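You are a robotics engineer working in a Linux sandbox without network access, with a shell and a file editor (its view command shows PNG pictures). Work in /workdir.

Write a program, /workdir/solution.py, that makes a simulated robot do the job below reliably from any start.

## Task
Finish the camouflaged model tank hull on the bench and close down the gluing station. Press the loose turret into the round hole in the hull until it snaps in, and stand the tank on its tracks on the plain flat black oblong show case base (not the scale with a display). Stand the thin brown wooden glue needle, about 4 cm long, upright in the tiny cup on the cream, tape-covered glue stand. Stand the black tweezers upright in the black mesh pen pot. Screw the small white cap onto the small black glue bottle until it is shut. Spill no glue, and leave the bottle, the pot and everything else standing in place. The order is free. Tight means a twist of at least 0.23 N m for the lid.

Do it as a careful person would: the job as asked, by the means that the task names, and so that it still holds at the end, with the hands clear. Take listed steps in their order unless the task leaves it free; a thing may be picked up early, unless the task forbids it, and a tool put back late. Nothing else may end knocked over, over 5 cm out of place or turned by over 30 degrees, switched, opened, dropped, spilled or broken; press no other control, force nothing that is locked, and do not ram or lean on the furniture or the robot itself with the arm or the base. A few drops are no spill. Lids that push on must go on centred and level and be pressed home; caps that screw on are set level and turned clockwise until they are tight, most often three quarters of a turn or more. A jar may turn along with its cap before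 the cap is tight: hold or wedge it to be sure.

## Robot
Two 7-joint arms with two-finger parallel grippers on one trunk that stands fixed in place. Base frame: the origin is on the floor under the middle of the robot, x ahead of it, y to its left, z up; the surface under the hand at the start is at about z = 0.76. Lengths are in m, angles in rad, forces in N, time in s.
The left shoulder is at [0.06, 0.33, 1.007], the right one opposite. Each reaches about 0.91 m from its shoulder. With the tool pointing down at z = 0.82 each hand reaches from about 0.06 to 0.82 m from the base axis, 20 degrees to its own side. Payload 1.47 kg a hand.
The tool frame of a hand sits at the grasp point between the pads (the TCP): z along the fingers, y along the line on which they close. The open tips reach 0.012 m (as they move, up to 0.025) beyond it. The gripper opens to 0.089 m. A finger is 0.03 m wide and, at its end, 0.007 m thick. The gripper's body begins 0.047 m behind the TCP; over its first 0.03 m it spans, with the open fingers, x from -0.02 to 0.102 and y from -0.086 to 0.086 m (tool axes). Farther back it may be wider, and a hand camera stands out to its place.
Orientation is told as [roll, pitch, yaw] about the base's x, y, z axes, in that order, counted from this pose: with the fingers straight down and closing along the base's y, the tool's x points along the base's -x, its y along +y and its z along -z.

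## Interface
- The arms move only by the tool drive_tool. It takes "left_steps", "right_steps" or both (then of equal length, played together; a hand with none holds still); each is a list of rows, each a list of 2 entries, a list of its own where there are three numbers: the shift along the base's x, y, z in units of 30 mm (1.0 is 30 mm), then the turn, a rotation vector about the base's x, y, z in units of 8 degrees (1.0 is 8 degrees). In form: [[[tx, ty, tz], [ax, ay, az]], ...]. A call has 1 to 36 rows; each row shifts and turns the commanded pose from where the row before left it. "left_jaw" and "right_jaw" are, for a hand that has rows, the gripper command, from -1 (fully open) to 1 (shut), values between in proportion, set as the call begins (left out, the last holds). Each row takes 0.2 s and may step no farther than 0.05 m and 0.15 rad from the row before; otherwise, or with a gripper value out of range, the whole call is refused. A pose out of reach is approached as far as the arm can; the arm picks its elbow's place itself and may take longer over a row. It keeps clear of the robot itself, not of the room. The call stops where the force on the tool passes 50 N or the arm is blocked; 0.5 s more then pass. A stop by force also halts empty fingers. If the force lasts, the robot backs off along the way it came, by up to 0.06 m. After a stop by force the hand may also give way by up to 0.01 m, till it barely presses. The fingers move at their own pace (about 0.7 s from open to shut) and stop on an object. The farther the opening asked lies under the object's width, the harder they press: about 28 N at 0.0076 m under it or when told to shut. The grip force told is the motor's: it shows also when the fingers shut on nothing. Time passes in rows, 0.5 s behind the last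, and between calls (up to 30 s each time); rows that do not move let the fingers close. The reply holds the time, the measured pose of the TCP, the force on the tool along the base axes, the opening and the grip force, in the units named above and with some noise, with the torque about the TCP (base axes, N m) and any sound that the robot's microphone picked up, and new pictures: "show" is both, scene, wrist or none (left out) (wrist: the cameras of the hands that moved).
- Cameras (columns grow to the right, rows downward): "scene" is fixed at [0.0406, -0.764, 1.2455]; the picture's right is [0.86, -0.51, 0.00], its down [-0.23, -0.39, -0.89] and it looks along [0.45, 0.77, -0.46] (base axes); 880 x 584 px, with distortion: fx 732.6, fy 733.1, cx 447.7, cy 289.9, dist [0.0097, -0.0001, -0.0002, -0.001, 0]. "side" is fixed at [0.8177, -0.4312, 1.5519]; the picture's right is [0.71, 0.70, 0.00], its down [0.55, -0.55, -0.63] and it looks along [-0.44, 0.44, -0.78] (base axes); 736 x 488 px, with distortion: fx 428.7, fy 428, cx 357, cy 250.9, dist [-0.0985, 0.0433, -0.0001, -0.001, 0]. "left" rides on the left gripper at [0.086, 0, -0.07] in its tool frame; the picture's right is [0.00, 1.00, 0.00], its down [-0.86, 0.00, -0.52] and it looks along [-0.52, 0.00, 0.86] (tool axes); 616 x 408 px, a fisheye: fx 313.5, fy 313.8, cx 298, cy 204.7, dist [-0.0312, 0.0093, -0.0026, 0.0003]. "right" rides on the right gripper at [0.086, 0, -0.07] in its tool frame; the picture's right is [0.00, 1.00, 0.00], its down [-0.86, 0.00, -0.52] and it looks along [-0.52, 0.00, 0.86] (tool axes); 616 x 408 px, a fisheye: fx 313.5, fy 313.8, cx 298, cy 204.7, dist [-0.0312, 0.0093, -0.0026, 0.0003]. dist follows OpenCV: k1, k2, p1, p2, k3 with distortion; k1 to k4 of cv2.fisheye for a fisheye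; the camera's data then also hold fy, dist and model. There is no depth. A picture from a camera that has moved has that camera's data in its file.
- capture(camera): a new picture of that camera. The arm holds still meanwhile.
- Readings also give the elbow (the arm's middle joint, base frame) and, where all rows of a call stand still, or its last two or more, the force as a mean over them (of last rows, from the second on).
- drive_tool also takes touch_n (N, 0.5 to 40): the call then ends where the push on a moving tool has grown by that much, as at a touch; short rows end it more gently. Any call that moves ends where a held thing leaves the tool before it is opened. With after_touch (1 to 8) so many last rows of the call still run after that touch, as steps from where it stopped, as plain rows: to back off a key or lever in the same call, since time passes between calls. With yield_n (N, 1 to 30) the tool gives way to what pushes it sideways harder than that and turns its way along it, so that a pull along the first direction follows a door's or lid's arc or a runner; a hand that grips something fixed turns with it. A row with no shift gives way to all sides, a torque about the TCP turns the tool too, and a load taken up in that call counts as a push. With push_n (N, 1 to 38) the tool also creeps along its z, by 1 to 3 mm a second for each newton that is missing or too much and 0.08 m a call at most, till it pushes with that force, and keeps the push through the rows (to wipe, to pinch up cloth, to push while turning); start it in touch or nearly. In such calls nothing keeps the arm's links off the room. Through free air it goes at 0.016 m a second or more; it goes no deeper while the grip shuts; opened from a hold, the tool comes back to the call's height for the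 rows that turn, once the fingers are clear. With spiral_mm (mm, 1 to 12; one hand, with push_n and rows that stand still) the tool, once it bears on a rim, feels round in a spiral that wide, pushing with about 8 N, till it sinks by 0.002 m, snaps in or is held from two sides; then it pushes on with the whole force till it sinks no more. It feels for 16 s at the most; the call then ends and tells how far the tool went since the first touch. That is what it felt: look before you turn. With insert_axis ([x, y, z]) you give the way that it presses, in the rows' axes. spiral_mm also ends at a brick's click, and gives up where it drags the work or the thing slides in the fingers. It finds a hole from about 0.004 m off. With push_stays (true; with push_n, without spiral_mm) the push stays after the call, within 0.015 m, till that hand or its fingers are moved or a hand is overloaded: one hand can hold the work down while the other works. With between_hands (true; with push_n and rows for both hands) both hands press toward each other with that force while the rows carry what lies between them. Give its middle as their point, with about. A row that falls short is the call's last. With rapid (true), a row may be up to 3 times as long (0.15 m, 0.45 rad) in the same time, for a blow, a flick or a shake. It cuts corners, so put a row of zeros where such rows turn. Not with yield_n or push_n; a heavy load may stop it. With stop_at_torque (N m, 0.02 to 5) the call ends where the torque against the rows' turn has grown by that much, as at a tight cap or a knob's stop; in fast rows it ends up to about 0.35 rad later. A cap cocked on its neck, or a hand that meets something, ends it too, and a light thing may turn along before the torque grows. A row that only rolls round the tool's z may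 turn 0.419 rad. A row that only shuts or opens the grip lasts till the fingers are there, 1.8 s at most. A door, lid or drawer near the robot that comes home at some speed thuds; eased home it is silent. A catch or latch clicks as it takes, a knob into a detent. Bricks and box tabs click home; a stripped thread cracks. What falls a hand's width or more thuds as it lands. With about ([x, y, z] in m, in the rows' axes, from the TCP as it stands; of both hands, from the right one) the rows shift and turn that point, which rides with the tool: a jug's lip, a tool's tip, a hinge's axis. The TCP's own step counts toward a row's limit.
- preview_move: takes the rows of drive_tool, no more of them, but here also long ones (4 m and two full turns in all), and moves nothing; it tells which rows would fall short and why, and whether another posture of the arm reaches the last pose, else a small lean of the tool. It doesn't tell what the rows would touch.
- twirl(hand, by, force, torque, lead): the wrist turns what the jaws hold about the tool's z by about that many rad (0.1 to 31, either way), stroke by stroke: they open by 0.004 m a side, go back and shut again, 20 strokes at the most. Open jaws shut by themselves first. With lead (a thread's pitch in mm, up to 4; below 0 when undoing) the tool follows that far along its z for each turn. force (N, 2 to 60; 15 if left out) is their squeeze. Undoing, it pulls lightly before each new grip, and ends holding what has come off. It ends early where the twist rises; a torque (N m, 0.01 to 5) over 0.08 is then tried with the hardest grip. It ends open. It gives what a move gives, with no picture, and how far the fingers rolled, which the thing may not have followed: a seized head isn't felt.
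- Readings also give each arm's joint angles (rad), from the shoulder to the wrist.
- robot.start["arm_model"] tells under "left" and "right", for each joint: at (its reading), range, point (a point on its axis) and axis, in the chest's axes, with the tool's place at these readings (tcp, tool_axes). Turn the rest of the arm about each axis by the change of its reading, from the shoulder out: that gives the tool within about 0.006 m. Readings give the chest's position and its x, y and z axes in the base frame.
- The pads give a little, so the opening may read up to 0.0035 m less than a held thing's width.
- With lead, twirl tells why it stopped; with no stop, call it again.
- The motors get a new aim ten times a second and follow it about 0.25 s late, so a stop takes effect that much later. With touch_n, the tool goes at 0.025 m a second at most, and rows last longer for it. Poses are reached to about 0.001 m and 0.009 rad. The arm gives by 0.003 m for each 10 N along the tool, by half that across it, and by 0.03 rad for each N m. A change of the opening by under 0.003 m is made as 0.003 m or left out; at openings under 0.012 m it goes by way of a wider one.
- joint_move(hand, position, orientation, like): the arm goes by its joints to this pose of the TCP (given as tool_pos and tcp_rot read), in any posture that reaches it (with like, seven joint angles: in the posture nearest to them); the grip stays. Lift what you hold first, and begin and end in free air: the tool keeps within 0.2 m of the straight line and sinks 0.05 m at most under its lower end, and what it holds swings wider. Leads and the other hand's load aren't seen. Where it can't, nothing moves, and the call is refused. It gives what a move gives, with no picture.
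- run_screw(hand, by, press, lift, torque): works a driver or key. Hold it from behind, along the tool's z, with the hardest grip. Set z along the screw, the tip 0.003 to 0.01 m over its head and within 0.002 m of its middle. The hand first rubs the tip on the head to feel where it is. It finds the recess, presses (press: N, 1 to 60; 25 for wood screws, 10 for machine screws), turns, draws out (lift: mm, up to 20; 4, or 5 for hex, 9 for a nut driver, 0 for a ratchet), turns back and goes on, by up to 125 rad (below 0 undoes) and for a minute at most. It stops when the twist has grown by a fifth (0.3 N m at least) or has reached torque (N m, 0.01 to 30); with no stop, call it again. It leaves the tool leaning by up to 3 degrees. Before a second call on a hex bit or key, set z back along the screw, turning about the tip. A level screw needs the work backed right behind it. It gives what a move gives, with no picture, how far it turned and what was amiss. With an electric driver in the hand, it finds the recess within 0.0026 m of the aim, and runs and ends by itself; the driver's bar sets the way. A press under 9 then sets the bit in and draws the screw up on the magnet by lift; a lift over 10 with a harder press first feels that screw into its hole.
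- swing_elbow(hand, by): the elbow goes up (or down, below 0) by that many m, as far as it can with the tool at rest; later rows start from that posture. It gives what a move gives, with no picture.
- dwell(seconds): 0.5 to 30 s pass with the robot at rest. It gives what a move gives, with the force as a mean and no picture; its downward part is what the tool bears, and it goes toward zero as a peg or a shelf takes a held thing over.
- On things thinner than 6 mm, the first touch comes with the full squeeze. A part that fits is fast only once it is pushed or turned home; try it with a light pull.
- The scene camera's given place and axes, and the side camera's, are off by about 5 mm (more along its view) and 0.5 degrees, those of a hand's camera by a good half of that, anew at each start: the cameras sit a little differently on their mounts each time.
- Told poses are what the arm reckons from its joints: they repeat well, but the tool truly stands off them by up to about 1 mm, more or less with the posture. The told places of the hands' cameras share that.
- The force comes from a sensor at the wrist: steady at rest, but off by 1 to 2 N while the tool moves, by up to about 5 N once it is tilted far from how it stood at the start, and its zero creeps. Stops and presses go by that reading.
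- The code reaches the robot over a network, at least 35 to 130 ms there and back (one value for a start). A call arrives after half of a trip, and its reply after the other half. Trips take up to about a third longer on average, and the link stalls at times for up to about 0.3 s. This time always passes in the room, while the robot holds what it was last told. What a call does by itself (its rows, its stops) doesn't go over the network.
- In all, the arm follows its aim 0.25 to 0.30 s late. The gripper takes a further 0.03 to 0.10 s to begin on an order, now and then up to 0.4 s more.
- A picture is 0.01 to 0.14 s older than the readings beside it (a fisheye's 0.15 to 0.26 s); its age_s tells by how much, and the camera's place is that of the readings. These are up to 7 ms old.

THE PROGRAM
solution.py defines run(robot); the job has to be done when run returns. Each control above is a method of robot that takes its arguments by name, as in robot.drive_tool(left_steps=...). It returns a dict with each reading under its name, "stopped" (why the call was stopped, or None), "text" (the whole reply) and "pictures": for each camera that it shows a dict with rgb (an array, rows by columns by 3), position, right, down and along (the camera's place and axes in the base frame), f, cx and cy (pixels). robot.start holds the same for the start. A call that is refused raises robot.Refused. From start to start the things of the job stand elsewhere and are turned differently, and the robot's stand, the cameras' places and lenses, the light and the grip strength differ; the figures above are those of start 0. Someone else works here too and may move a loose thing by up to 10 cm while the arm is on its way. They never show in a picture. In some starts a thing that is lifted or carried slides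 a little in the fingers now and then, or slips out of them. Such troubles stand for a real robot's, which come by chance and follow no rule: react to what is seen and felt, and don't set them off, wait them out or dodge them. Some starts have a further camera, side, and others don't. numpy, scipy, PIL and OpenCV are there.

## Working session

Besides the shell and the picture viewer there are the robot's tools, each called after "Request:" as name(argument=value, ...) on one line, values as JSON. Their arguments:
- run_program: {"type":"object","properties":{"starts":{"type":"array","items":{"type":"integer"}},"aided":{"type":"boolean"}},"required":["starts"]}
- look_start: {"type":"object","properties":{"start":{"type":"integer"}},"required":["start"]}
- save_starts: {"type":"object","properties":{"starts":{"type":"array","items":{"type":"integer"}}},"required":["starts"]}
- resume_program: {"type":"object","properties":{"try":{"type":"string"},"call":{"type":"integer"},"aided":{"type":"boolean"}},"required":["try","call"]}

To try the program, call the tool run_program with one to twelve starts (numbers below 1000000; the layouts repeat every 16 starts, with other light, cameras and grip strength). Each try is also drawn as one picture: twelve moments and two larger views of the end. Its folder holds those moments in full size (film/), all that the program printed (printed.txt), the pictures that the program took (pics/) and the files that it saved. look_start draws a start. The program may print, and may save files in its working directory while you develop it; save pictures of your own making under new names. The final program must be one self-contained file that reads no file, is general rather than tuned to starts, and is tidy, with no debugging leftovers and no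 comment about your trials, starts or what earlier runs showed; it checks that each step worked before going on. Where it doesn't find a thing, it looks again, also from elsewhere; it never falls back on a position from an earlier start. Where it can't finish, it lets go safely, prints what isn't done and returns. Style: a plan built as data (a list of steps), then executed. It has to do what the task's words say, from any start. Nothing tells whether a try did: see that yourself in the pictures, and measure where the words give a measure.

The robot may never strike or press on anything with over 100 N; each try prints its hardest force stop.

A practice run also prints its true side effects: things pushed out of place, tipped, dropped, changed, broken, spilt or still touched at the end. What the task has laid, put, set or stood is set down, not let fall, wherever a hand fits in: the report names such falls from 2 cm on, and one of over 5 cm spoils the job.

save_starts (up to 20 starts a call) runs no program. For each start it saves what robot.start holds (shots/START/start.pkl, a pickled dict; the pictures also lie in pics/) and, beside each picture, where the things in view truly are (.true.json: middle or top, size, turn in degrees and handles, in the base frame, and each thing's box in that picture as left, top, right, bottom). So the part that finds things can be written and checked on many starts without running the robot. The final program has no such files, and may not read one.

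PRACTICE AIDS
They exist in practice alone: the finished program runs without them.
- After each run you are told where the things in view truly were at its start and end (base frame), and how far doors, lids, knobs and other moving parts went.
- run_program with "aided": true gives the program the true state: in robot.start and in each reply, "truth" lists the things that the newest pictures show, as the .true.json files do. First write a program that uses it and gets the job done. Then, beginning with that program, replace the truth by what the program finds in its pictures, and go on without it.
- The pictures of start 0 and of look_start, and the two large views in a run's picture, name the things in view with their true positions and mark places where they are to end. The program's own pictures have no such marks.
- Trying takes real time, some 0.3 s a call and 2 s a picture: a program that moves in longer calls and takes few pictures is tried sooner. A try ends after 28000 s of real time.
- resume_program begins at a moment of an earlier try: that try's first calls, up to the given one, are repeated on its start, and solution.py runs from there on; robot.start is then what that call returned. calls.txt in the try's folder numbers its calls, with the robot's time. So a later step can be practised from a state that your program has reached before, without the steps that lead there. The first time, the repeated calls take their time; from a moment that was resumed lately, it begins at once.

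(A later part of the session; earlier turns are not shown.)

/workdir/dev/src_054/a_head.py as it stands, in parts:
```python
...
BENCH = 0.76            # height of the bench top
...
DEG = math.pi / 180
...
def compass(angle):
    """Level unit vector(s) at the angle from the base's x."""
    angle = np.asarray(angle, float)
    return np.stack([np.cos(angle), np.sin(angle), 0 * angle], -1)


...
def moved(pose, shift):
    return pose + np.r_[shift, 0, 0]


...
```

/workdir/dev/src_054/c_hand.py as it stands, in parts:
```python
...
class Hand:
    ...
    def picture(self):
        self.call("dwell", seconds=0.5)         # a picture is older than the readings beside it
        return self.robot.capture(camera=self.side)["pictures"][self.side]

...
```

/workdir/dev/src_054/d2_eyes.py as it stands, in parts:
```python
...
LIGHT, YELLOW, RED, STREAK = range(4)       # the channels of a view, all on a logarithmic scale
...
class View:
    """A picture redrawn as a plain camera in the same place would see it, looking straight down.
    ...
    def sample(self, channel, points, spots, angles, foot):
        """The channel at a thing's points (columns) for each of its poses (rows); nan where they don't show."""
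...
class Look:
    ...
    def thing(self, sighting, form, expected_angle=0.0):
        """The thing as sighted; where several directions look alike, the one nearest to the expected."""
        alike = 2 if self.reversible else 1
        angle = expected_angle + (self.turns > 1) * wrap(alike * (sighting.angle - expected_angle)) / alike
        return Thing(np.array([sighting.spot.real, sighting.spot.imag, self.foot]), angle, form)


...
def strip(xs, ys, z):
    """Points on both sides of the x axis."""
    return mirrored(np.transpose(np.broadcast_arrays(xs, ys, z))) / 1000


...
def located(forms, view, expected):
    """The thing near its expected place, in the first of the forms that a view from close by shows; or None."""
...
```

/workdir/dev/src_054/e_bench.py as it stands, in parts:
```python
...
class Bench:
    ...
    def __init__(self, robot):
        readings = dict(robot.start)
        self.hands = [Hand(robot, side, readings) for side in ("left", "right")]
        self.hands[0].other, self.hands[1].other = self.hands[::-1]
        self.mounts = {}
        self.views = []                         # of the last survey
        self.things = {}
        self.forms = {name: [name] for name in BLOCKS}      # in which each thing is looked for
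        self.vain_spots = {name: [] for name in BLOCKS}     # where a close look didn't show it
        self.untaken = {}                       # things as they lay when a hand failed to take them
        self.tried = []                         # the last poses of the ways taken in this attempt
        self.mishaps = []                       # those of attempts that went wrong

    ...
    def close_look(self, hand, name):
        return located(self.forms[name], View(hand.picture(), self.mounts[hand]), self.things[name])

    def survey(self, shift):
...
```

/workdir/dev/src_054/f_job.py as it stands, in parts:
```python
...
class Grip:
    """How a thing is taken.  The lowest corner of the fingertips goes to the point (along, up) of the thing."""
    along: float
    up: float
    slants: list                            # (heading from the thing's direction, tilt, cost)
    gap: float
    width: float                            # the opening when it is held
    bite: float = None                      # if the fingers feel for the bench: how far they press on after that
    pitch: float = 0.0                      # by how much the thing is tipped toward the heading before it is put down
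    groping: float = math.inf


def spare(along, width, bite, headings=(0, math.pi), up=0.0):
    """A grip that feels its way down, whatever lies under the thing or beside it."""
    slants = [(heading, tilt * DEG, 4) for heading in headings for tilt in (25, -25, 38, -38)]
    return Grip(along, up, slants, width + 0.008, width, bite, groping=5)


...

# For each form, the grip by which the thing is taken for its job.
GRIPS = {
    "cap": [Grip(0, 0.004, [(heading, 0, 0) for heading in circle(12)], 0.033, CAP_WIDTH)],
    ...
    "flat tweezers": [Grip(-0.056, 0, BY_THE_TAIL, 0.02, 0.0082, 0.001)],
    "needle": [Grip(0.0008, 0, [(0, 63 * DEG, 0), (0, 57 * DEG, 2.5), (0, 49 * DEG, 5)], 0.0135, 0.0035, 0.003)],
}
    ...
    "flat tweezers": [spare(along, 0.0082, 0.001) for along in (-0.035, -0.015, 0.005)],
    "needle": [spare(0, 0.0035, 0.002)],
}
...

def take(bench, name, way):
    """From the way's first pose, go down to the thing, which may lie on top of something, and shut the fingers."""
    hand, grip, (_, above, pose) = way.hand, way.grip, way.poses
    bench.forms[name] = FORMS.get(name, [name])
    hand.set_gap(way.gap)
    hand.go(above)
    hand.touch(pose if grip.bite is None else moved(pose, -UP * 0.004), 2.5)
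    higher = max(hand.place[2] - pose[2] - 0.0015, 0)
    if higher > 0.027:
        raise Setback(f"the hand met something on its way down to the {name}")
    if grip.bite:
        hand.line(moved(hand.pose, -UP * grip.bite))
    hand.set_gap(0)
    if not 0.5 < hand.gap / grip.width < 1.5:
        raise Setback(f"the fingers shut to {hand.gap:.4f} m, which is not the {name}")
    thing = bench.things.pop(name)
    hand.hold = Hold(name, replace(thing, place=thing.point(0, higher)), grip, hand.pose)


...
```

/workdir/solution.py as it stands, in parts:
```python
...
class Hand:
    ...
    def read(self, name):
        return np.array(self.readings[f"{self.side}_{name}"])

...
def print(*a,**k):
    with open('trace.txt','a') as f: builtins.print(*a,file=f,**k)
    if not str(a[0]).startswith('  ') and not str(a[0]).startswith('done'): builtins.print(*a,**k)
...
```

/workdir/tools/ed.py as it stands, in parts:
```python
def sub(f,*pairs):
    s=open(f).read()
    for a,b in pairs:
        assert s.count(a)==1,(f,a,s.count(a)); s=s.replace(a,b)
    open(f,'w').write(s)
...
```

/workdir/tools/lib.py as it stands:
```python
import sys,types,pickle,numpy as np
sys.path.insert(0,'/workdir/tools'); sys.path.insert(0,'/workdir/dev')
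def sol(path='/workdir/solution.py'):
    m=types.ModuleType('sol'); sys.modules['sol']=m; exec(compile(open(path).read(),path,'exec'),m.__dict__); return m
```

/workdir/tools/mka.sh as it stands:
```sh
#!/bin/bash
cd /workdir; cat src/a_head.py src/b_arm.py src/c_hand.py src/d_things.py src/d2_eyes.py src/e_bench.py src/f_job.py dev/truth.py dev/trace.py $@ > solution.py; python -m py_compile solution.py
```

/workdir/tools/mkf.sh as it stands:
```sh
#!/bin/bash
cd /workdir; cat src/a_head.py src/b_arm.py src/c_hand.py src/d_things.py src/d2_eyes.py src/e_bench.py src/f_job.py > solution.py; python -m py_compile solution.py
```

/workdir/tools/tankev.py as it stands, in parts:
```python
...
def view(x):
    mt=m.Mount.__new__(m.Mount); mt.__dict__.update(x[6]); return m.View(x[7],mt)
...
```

View /workdir/view/show.png

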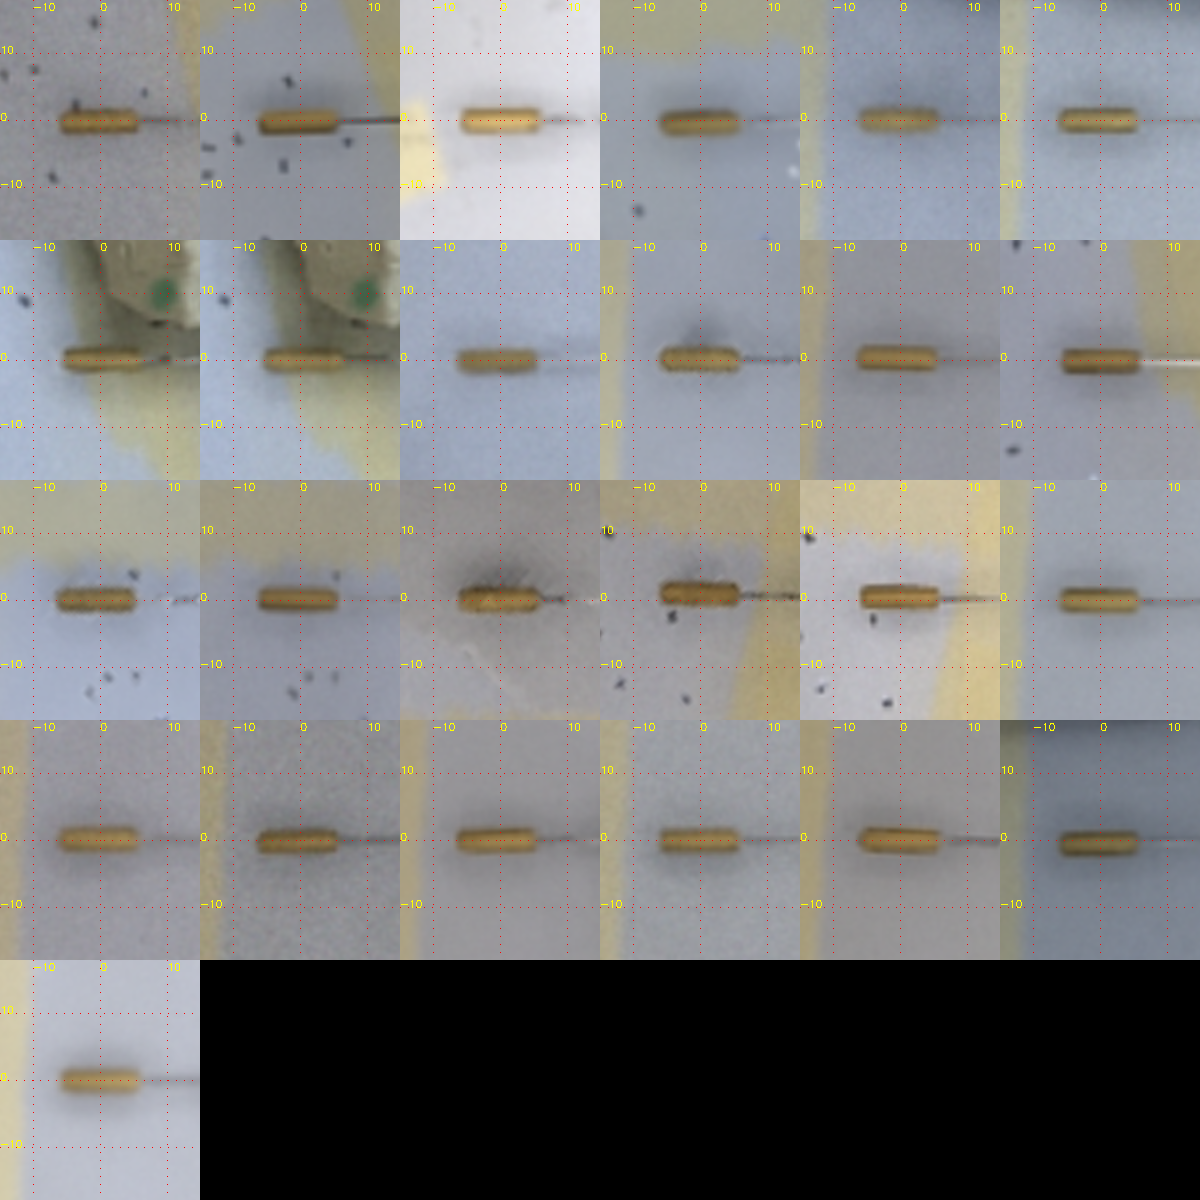

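```bash
cd /workdir && export OMP_NUM_THREADS=1 && python3 - <<'EOF'
import sys; sys.path.insert(0,'tools')
from ed import *
sub('src/e_bench.py',
("""        self.views = []                         # of the last survey
""","""        self.views = []                         # of the last survey
        self.close_view = None                  # of the last close look
"""),
("""        return located(self.forms[name], View(hand.picture(), self.mounts[hand]), self.things[name])
""","""        self.close_view = View(hand.picture(), self.mounts[hand])
        return located(self.forms[name], self.close_view, self.things[name])
"""))
sub('src/f_job.py',
("""    groping: float = math.inf


def spare(along, width, bite, headings=(0, math.pi), up=0.0):""","""    slack: float = 0.0                      # by how much along may be changed, either way
    groping: float = math.inf


def spare(along, width, bite, headings=(0, math.pi), up=0.0, slack=0.0):"""),
("width + 0.008, width, bite, groping=5)","width + 0.008, width, bite, slack=slack, groping=5)"),
("""    "needle": [Grip(0.0008, 0, [(0, 63 * DEG, 0), (0, 57 * DEG, 2.5), (0, 49 * DEG, 5)], 0.0135, 0.0035, 0.003)],""",
 """    "needle": [Grip(0.0008, 0, FROM_BEHIND, 0.0125, 0.0035, 0.003, slack=0.0033)],"""),
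("""
# For each form, the grip by which""","""FROM_BEHIND = [(0, 63 * DEG, 0), (0, 57 * DEG, 2.5), (0, 49 * DEG, 5)]

# For each form, the grip by which"""),
("[spare(0, 0.0035, 0.002)]","[spare(0, 0.0035, 0.002, slack=0.0033)]"),
("""def take(bench, name, way):""",'''def clear_of_chips(view, thing, way):
    """The way, shifted within its grip's slack to where the view shows the fewest specks under the fingertips."""
    shifts = np.linspace(-1, 1, 15) * way.grip.slack
    spots = thing.spot + (way.grip.along + shifts) * np.exp(1j * thing.angle)
    under = strip(*np.mgrid[-2.5:3:0.5, 3.5:14:0.5].reshape(2, -1), 0.5)
    specks = np.nansum(np.maximum(view.sample(STREAK, under, spots, np.array([thing.angle]), BENCH) - 0.04, 0), 1)
    shift = shifts[(specks + 20 * abs(shifts)).argmin()] * compass(thing.angle)
    return replace(way, poses=[moved(pose, shift) for pose in way.poses])


def take(bench, name, way):'''),
("""    take(bench, name, way)
    return way.hand""","""    take(bench, name, clear_of_chips(bench.close_view, bench.things[name], way))
    return way.hand"""))
EOF
grep -n "View" tools/fake2.py; cat tools/fakeall.sh; sed -n 262,276p src/d2_eyes.py
```

```text
25:    m.Mount=lambda p:None; m.View=lambda p,q:None
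#!/bin/bash
cd /workdir; export OMP_NUM_THREADS=1; python tools/fake2.py 0 1 2 3 4 5 6 7 > /tmp/fa.txt 2>&1 &
python tools/fake2.py 8 9 10 11 12 13 14 15 > /tmp/fb.txt 2>&1; wait; grep -h "START\|setback\|not done\|Error" /tmp/fa.txt /tmp/fb.txt
                             Cue(LIGHT, ring(7, 18), [ring(13, 13)], -0.7, -1.1),
                             Cue(LIGHT, TURRET_RIM, ROUND_TURRET, -0.2, either_way=True),
                             Cue(LIGHT, GUN, [BESIDE_GUN], -0.15, 0.05, either_way=True)], 0.42, turns=120),
    "turret on the hull": Look([Cue(YELLOW, ring(12, 25), [ring(62, 10)], 0.2), *camouflage(25)],
                               0.42, turns=60, foot=BENCH + 0.004),
    "hull": Look([Cue(LIGHT, ring(8.8, 22), [ring(12, 22)], -0.7), Cue(LIGHT, ring(9.7, 22), [ring(11, 22)], -1.0, 1.5),
                  Cue(YELLOW, frame(-50, 42, 21.5, 22), [frame(-55, 47.5, 26, 22), frame(-58, 51, 28, 0)], 0.12),
                  Cue(LIGHT, strip([-46, -46, -41, -41], [6, 12, 6, 12], 22), [strip(-33, [6, 12, 6, 12], 22)], -0.12, 0.2)],
                 0.5, turns=48),
    "tank": Look([Cue(YELLOW, ring(12, 34), [], 0.15), *camouflage(34),
                  Cue(YELLOW, strip(TRACKS, 21.5, 22), [strip(TRACKS, 26, 22), strip(TRACKS, 28, 0)], 0.1, -0.1)], 0.45, turns=60),
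    "case": Look([Cue(LIGHT, ring(25, 12), [ring(95, 0)], -0.4, 0.3), CASE_CUE,
                  Cue(STREAK, frame(-60, 60, 22, 12), [], 0.04, 0.08)], 0.4, turns=72, step=0.003, reversible=True),
    "tank on its base": Look([Cue(YELLOW, ring(15, 37), [], 0.15), CASE_CUE,
                              Cue(LIGHT, frame(-42, 42, 18, 34), [frame(-72, 72, 34.5, 12)], 0.4)],
```

```bash
cd /workdir && export OMP_NUM_THREADS=1 && sed -i 's/m.View=lambda p,q:None/m.View=lambda p,q:type("V",(),{"sample":lambda s,c,pts,spots,*a:np.zeros((len(spots),len(pts)))})()/' tools/fake2.py && tools/mkf.sh && awk 'length>120{print FILENAME":"FNR": "length}' solution.py | wc -l; awk 'length>125{print FNR": "length": "$0}' solution.py; python3 - <<'EOF'
import ast,re,collections
s=open('/workdir/solution.py').read(); t=ast.parse(s)
names=collections.Counter(re.findall(r'[A-Za-z_]\w*',s))
for n in ast.walk(t):
    if isinstance(n,(ast.FunctionDef,ast.ClassDef)) and names[n.name]<2: print('unused def',n.name)
    if isinstance(n,ast.Name) and isinstance(n.ctx,ast.Store) and names[n.id]<2: print('unused name',n.id,n.lineno)
    if isinstance(n,ast.arg) and names[n.arg]<2: print('unused arg',n.arg)
for f in ast.walk(t):
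    if isinstance(f,ast.FunctionDef):
        loads={n.id for n in ast.walk(f) if isinstance(n,ast.Name) and isinstance(n.ctx,ast.Load)}
        for n in ast.walk(f):
            if isinstance(n,ast.Name) and isinstance(n.ctx,ast.Store) and n.id not in loads and n.id!='_': print('local unused',f.name,n.id)
        for a in f.args.args:
            if a.arg not in loads and a.arg!='self': print('arg unused',f.name,a.arg)
print(len(s.splitlines()),'lines')
EOF
time python3 tools/fake2.py 0 1 2>&1 | tail -20
```

```text
32
659: 128:         return self.form == other.form and norm(self.place - other.place) < 0.008 and abs(wrap(self.angle - other.angle)) < 0.15
692: 129:     "turret": np.array([(x, 0, 0.011, 0.011) for x in (-0.014, 0, 0.012)] + [(x, 0, 0.012, 0.005) for x in (0.04, 0.06, 0.075)]),
739: 139:     FINGER = np.array([(x, y, z) for x in (-0.016, 0.016) for y, z in ((0.0435, 0.0135), (0.053, 0.0135), (0.0435, -0.04), (0.06, -0.04))])
787: 127:         self.channels = [cv2.remap(np.where(mount.hidden, np.nan, channel), pixels, None, cv2.INTER_LINEAR, borderValue=np.nan)
796: 132:         return np.vstack([cv2.remap(self.channels[channel], pixels[first:first + 30000], None, cv2.INTER_LINEAR, borderValue=np.nan)
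920: 126: BLADES = np.array([[-68, -60, -52, -42, -30, -18, -6, 6, 18, 30, 42, 51], [0, 0, 0, 0.4, 1.2, 2, 2.7, 3.2, 3.5, 3.5, 3.3, 3]])
945: 131:                        Cue(LIGHT, strip([-7, -7, 7, 7], [1, 5, 1, 5], 16), [strip([-9.2, -9.2, 9.2, 9.2], [1, 5, 1, 5], 9)], 0.15),
968: 131:                   Cue(YELLOW, strip(TRACKS, 21.5, 22), [strip(TRACKS, 26, 22), strip(TRACKS, 28, 0)], 0.1, -0.1)], 0.45, turns=60),
983: 129:                       Cue(LIGHT, strip([-64, -58, -52, -46], 0, 4), [strip([-64, -58, -52, -46], 3, 4)], -0.35, either_way=True),
987: 127:     "filled pot": Look([RIM_CUE, Cue(LIGHT, strip([43, 45, 47], 0, 97), [strip([43, 45, 47], 5, 97)], -0.3)], 0.85, turns=180),
1022: 137:             scores, weights = zip((candidate.score, 1), *((sighting.score, (0.1 + aside) ** -2) for sighting, aside in seen if sighting))
1035: 126:         return free * sighting.score / LOOKS[form].sure * 0.7 ** sum(abs(sighting.spot - spot) < 0.015 for spot in vain_spots)
1331: 126:         pose = pose_for(point, self.standing(point, angle)[3], self.pose[4] - self.grip.pitch, self.in_tool(self.thing.place))
1338: 128:         return Thing(level(foot, BENCH), pose[3] + (0 if self.grip.pitch else self.thing.angle - self.pose[3]), self.thing.form)
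1595: 138:         return [Way(hand, [moved(pose, UP * 0.016), moved(pose, UP * 0.005)], hold.grip.width, cost) for pose, cost in zip(poses, (0, 3))]
1644: 128:         return [Way(hand, [hold.on_end(0.07, 0.0045, pot.point(0, up) - compass(heading) * aside * np.sign(lean), heading, lean)
1665: 131:                 ways.append(Way(hand, [hold.on_end(0.0288, 0.001, tip, heading, lean) for tip in tips], 0.0135, 3 + 3 * toward[0]))
unused def run
unused def __str__
1749 lines
Traceback (most recent call last):
  File "/workdir/tools/fake2.py", line 37, in <module>
    for s in sys.argv[1:]: run(int(s))
                           ~~~^^^^^^^^
  File "/workdir/tools/fake2.py", line 34, in run
    try: m.run(f)
         ~~~~~^^^
  File "/workdir/solution.py", line 1739, in run
    bench.search("curing box", "bottle", "pot", "case", "hull", "cup", "turret", "cap", "tweezers", "needle")
    ~~~~~~~~~~~~^^^^^^^^^^^^^^^^^^^^^^^^^^^^^^^^^^^^^^^^^^^^^^^^^^^^^^^^^^^^^^^^^^^^^^^^^^^^^^^^^^^^^^^^^^^^^
  File "/workdir/solution.py", line 1171, in search
    names = [name for name in names if not self.spot(name)]
                                           ~~~~~~~~~^^^^^^
  File "/workdir/solution.py", line 1162, in spot
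    thing = found(self.forms[name], self.views, self.room(name), self.vain_spots[name])
  File "/workdir/tools/fake2.py", line 26, in <lambda>
    m.found=lambda n,v,r,x:m.replace(m.true_ref(T,n[0]),form=n[0])
                                     ^^^^^^^^^^
AttributeError: module 'sol' has no attribute 'true_ref'
real	0m2.708s
user	0m2.047s
sys	0m0.092s
```

```bash
cd /workdir && awk 'length>120{print FILENAME":"FNR": "$0}' src/*.py
```

```text
src/b_arm.py:23:     middle = [(-0.037, 0, -0.099, 0.022), (-0.036, 0, -0.112, 0.021), (-0.015, 0, -0.08, 0.022), (0.09, 0, -0.08, 0.019),
src/b_arm.py:140:                    0.55 * knee + 0.45 * wrist, 0.25 * knee + 0.75 * wrist, wrist, wrist + links[5][..., 0] * self.HAND[0]]
src/c_hand.py:303:             kept.append(replace(way, poses=[firsts[cost.argmin()], *way.poses[1:]], cost=way.cost + 0.06 * cost.argmin()))
src/d2_eyes.py:43:     FINGER = np.array([(x, y, z) for x in (-0.016, 0.016) for y, z in ((0.0435, 0.0135), (0.053, 0.0135), (0.0435, -0.04), (0.06, -0.04))])
src/d2_eyes.py:50:         halfway = (np.percentile(values_at(brightest, self.pixels(self.PADS, np.zeros(6))), 25) + np.median(brightest)) / 2
src/d2_eyes.py:91:         self.channels = [cv2.remap(np.where(mount.hidden, np.nan, channel), pixels, None, cv2.INTER_LINEAR, borderValue=np.nan)
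src/d2_eyes.py:97:         offsets = np.exp(1j * angles[:, None]).astype(np.complex64) * (points[:, 0] + 1j * points[:, 1]).astype(np.complex64)
src/d2_eyes.py:100:         return np.vstack([cv2.remap(self.channels[channel], pixels[first:first + 30000], None, cv2.INTER_LINEAR, borderValue=np.nan)
src/d2_eyes.py:106:     """Points of a thing that differ in a channel from their partners round it: fully so by `full`, not at all by `none`.
src/d2_eyes.py:224: BLADES = np.array([[-68, -60, -52, -42, -30, -18, -6, 6, 18, 30, 42, 51], [0, 0, 0, 0.4, 1.2, 2, 2.7, 3.2, 3.5, 3.5, 3.3, 3]])
src/d2_eyes.py:249:                        Cue(LIGHT, strip([-7, -7, 7, 7], [1, 5, 1, 5], 16), [strip([-9.2, -9.2, 9.2, 9.2], [1, 5, 1, 5], 9)], 0.15),
src/d2_eyes.py:260:     "upturned turret": Look([Cue(LIGHT, ring(7.5, 18), [ring(12, 13)], -0.2, -0.05), Cue(YELLOW, ring(12.5, 13), [], 0.1),
src/d2_eyes.py:269:                   Cue(LIGHT, strip([-46, -46, -41, -41], [6, 12, 6, 12], 22), [strip(-33, [6, 12, 6, 12], 22)], -0.12, 0.2)],
src/d2_eyes.py:272:                   Cue(YELLOW, strip(TRACKS, 21.5, 22), [strip(TRACKS, 26, 22), strip(TRACKS, 28, 0)], 0.1, -0.1)], 0.45, turns=60),
src/d2_eyes.py:287:                       Cue(LIGHT, strip([-64, -58, -52, -46], 0, 4), [strip([-64, -58, -52, -46], 3, 4)], -0.35, either_way=True),
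src/d2_eyes.py:291:     "filled pot": Look([RIM_CUE, Cue(LIGHT, strip([43, 45, 47], 0, 97), [strip([43, 45, 47], 5, 97)], -0.3)], 0.85, turns=180),
src/d2_eyes.py:305:     "filled cup": Look([Cue(RED, ring(0.5, 28), [ring(5.5, 28)], 0.06), Cue(YELLOW, ring(0.5, 28), [ring(5.5, 28)], 0.12)],
src/d2_eyes.py:323:         if all(abs(candidate.spot - other.spot) > 0.006 or math.cos(candidate.angle - other.angle) < 0 for other in judged):
src/d2_eyes.py:326:             scores, weights = zip((candidate.score, 1), *((sighting.score, (0.1 + aside) ** -2) for sighting, aside in seen if sighting))
src/d2_eyes.py:339:         return free * sighting.score / LOOKS[form].sure * 0.7 ** sum(abs(sighting.spot - spot) < 0.015 for spot in vain_spots)
src/d_things.py:22:         return self.form == other.form and norm(self.place - other.place) < 0.008 and abs(wrap(self.angle - other.angle)) < 0.15
src/d_things.py:55:     "turret": np.array([(x, 0, 0.011, 0.011) for x in (-0.014, 0, 0.012)] + [(x, 0, 0.012, 0.005) for x in (0.04, 0.06, 0.075)]),
src/e_bench.py:5: SURVEY = [(0.31, 0.31), (0.49, 0.46), (0.6, 0.31), (0.58, 0.1), (0.31, 0.1)]      # for the left hand; the right mirrors it
src/e_bench.py:88:             pictures = [self.hover([hand], np.array([x + shift, np.sign(hand.rest[1]) * y + shift, BENCH]), 0.32).picture()
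src/f_job.py:89:         pose = pose_for(point, self.standing(point, angle)[3], self.pose[4] - self.grip.pitch, self.in_tool(self.thing.place))
src/f_job.py:96:         return Thing(level(foot, BENCH), pose[3] + (0 if self.grip.pitch else self.thing.angle - self.pose[3]), self.thing.form)
src/f_job.py:267:         return [Way(hand, [moved(pose, UP * 0.02), pose, pose - [0, 0, 0.01, stroke, 0]], hold.grip.width) for pose in poses]
src/f_job.py:315:                 ways += [Way(hand, [moved(first, -tool_axes(first)[:, 2] * 0.05), first, last], 0.028) for hand in hands]
src/f_job.py:353:         return [Way(hand, [moved(pose, UP * 0.016), moved(pose, UP * 0.005)], hold.grip.width, cost) for pose, cost in zip(poses, (0, 3))]
src/f_job.py:362:     """Press on the turret with the shut fingers, then lift it a little: once it has snapped in, the hull comes along."""
src/f_job.py:402:         return [Way(hand, [hold.on_end(0.07, 0.0045, pot.point(0, up) - compass(heading) * aside * np.sign(lean), heading, lean)
src/f_job.py:423:                 ways.append(Way(hand, [hold.on_end(0.0288, 0.001, tip, heading, lean) for tip in tips], 0.0135, 3 + 3 * toward[0]))
```

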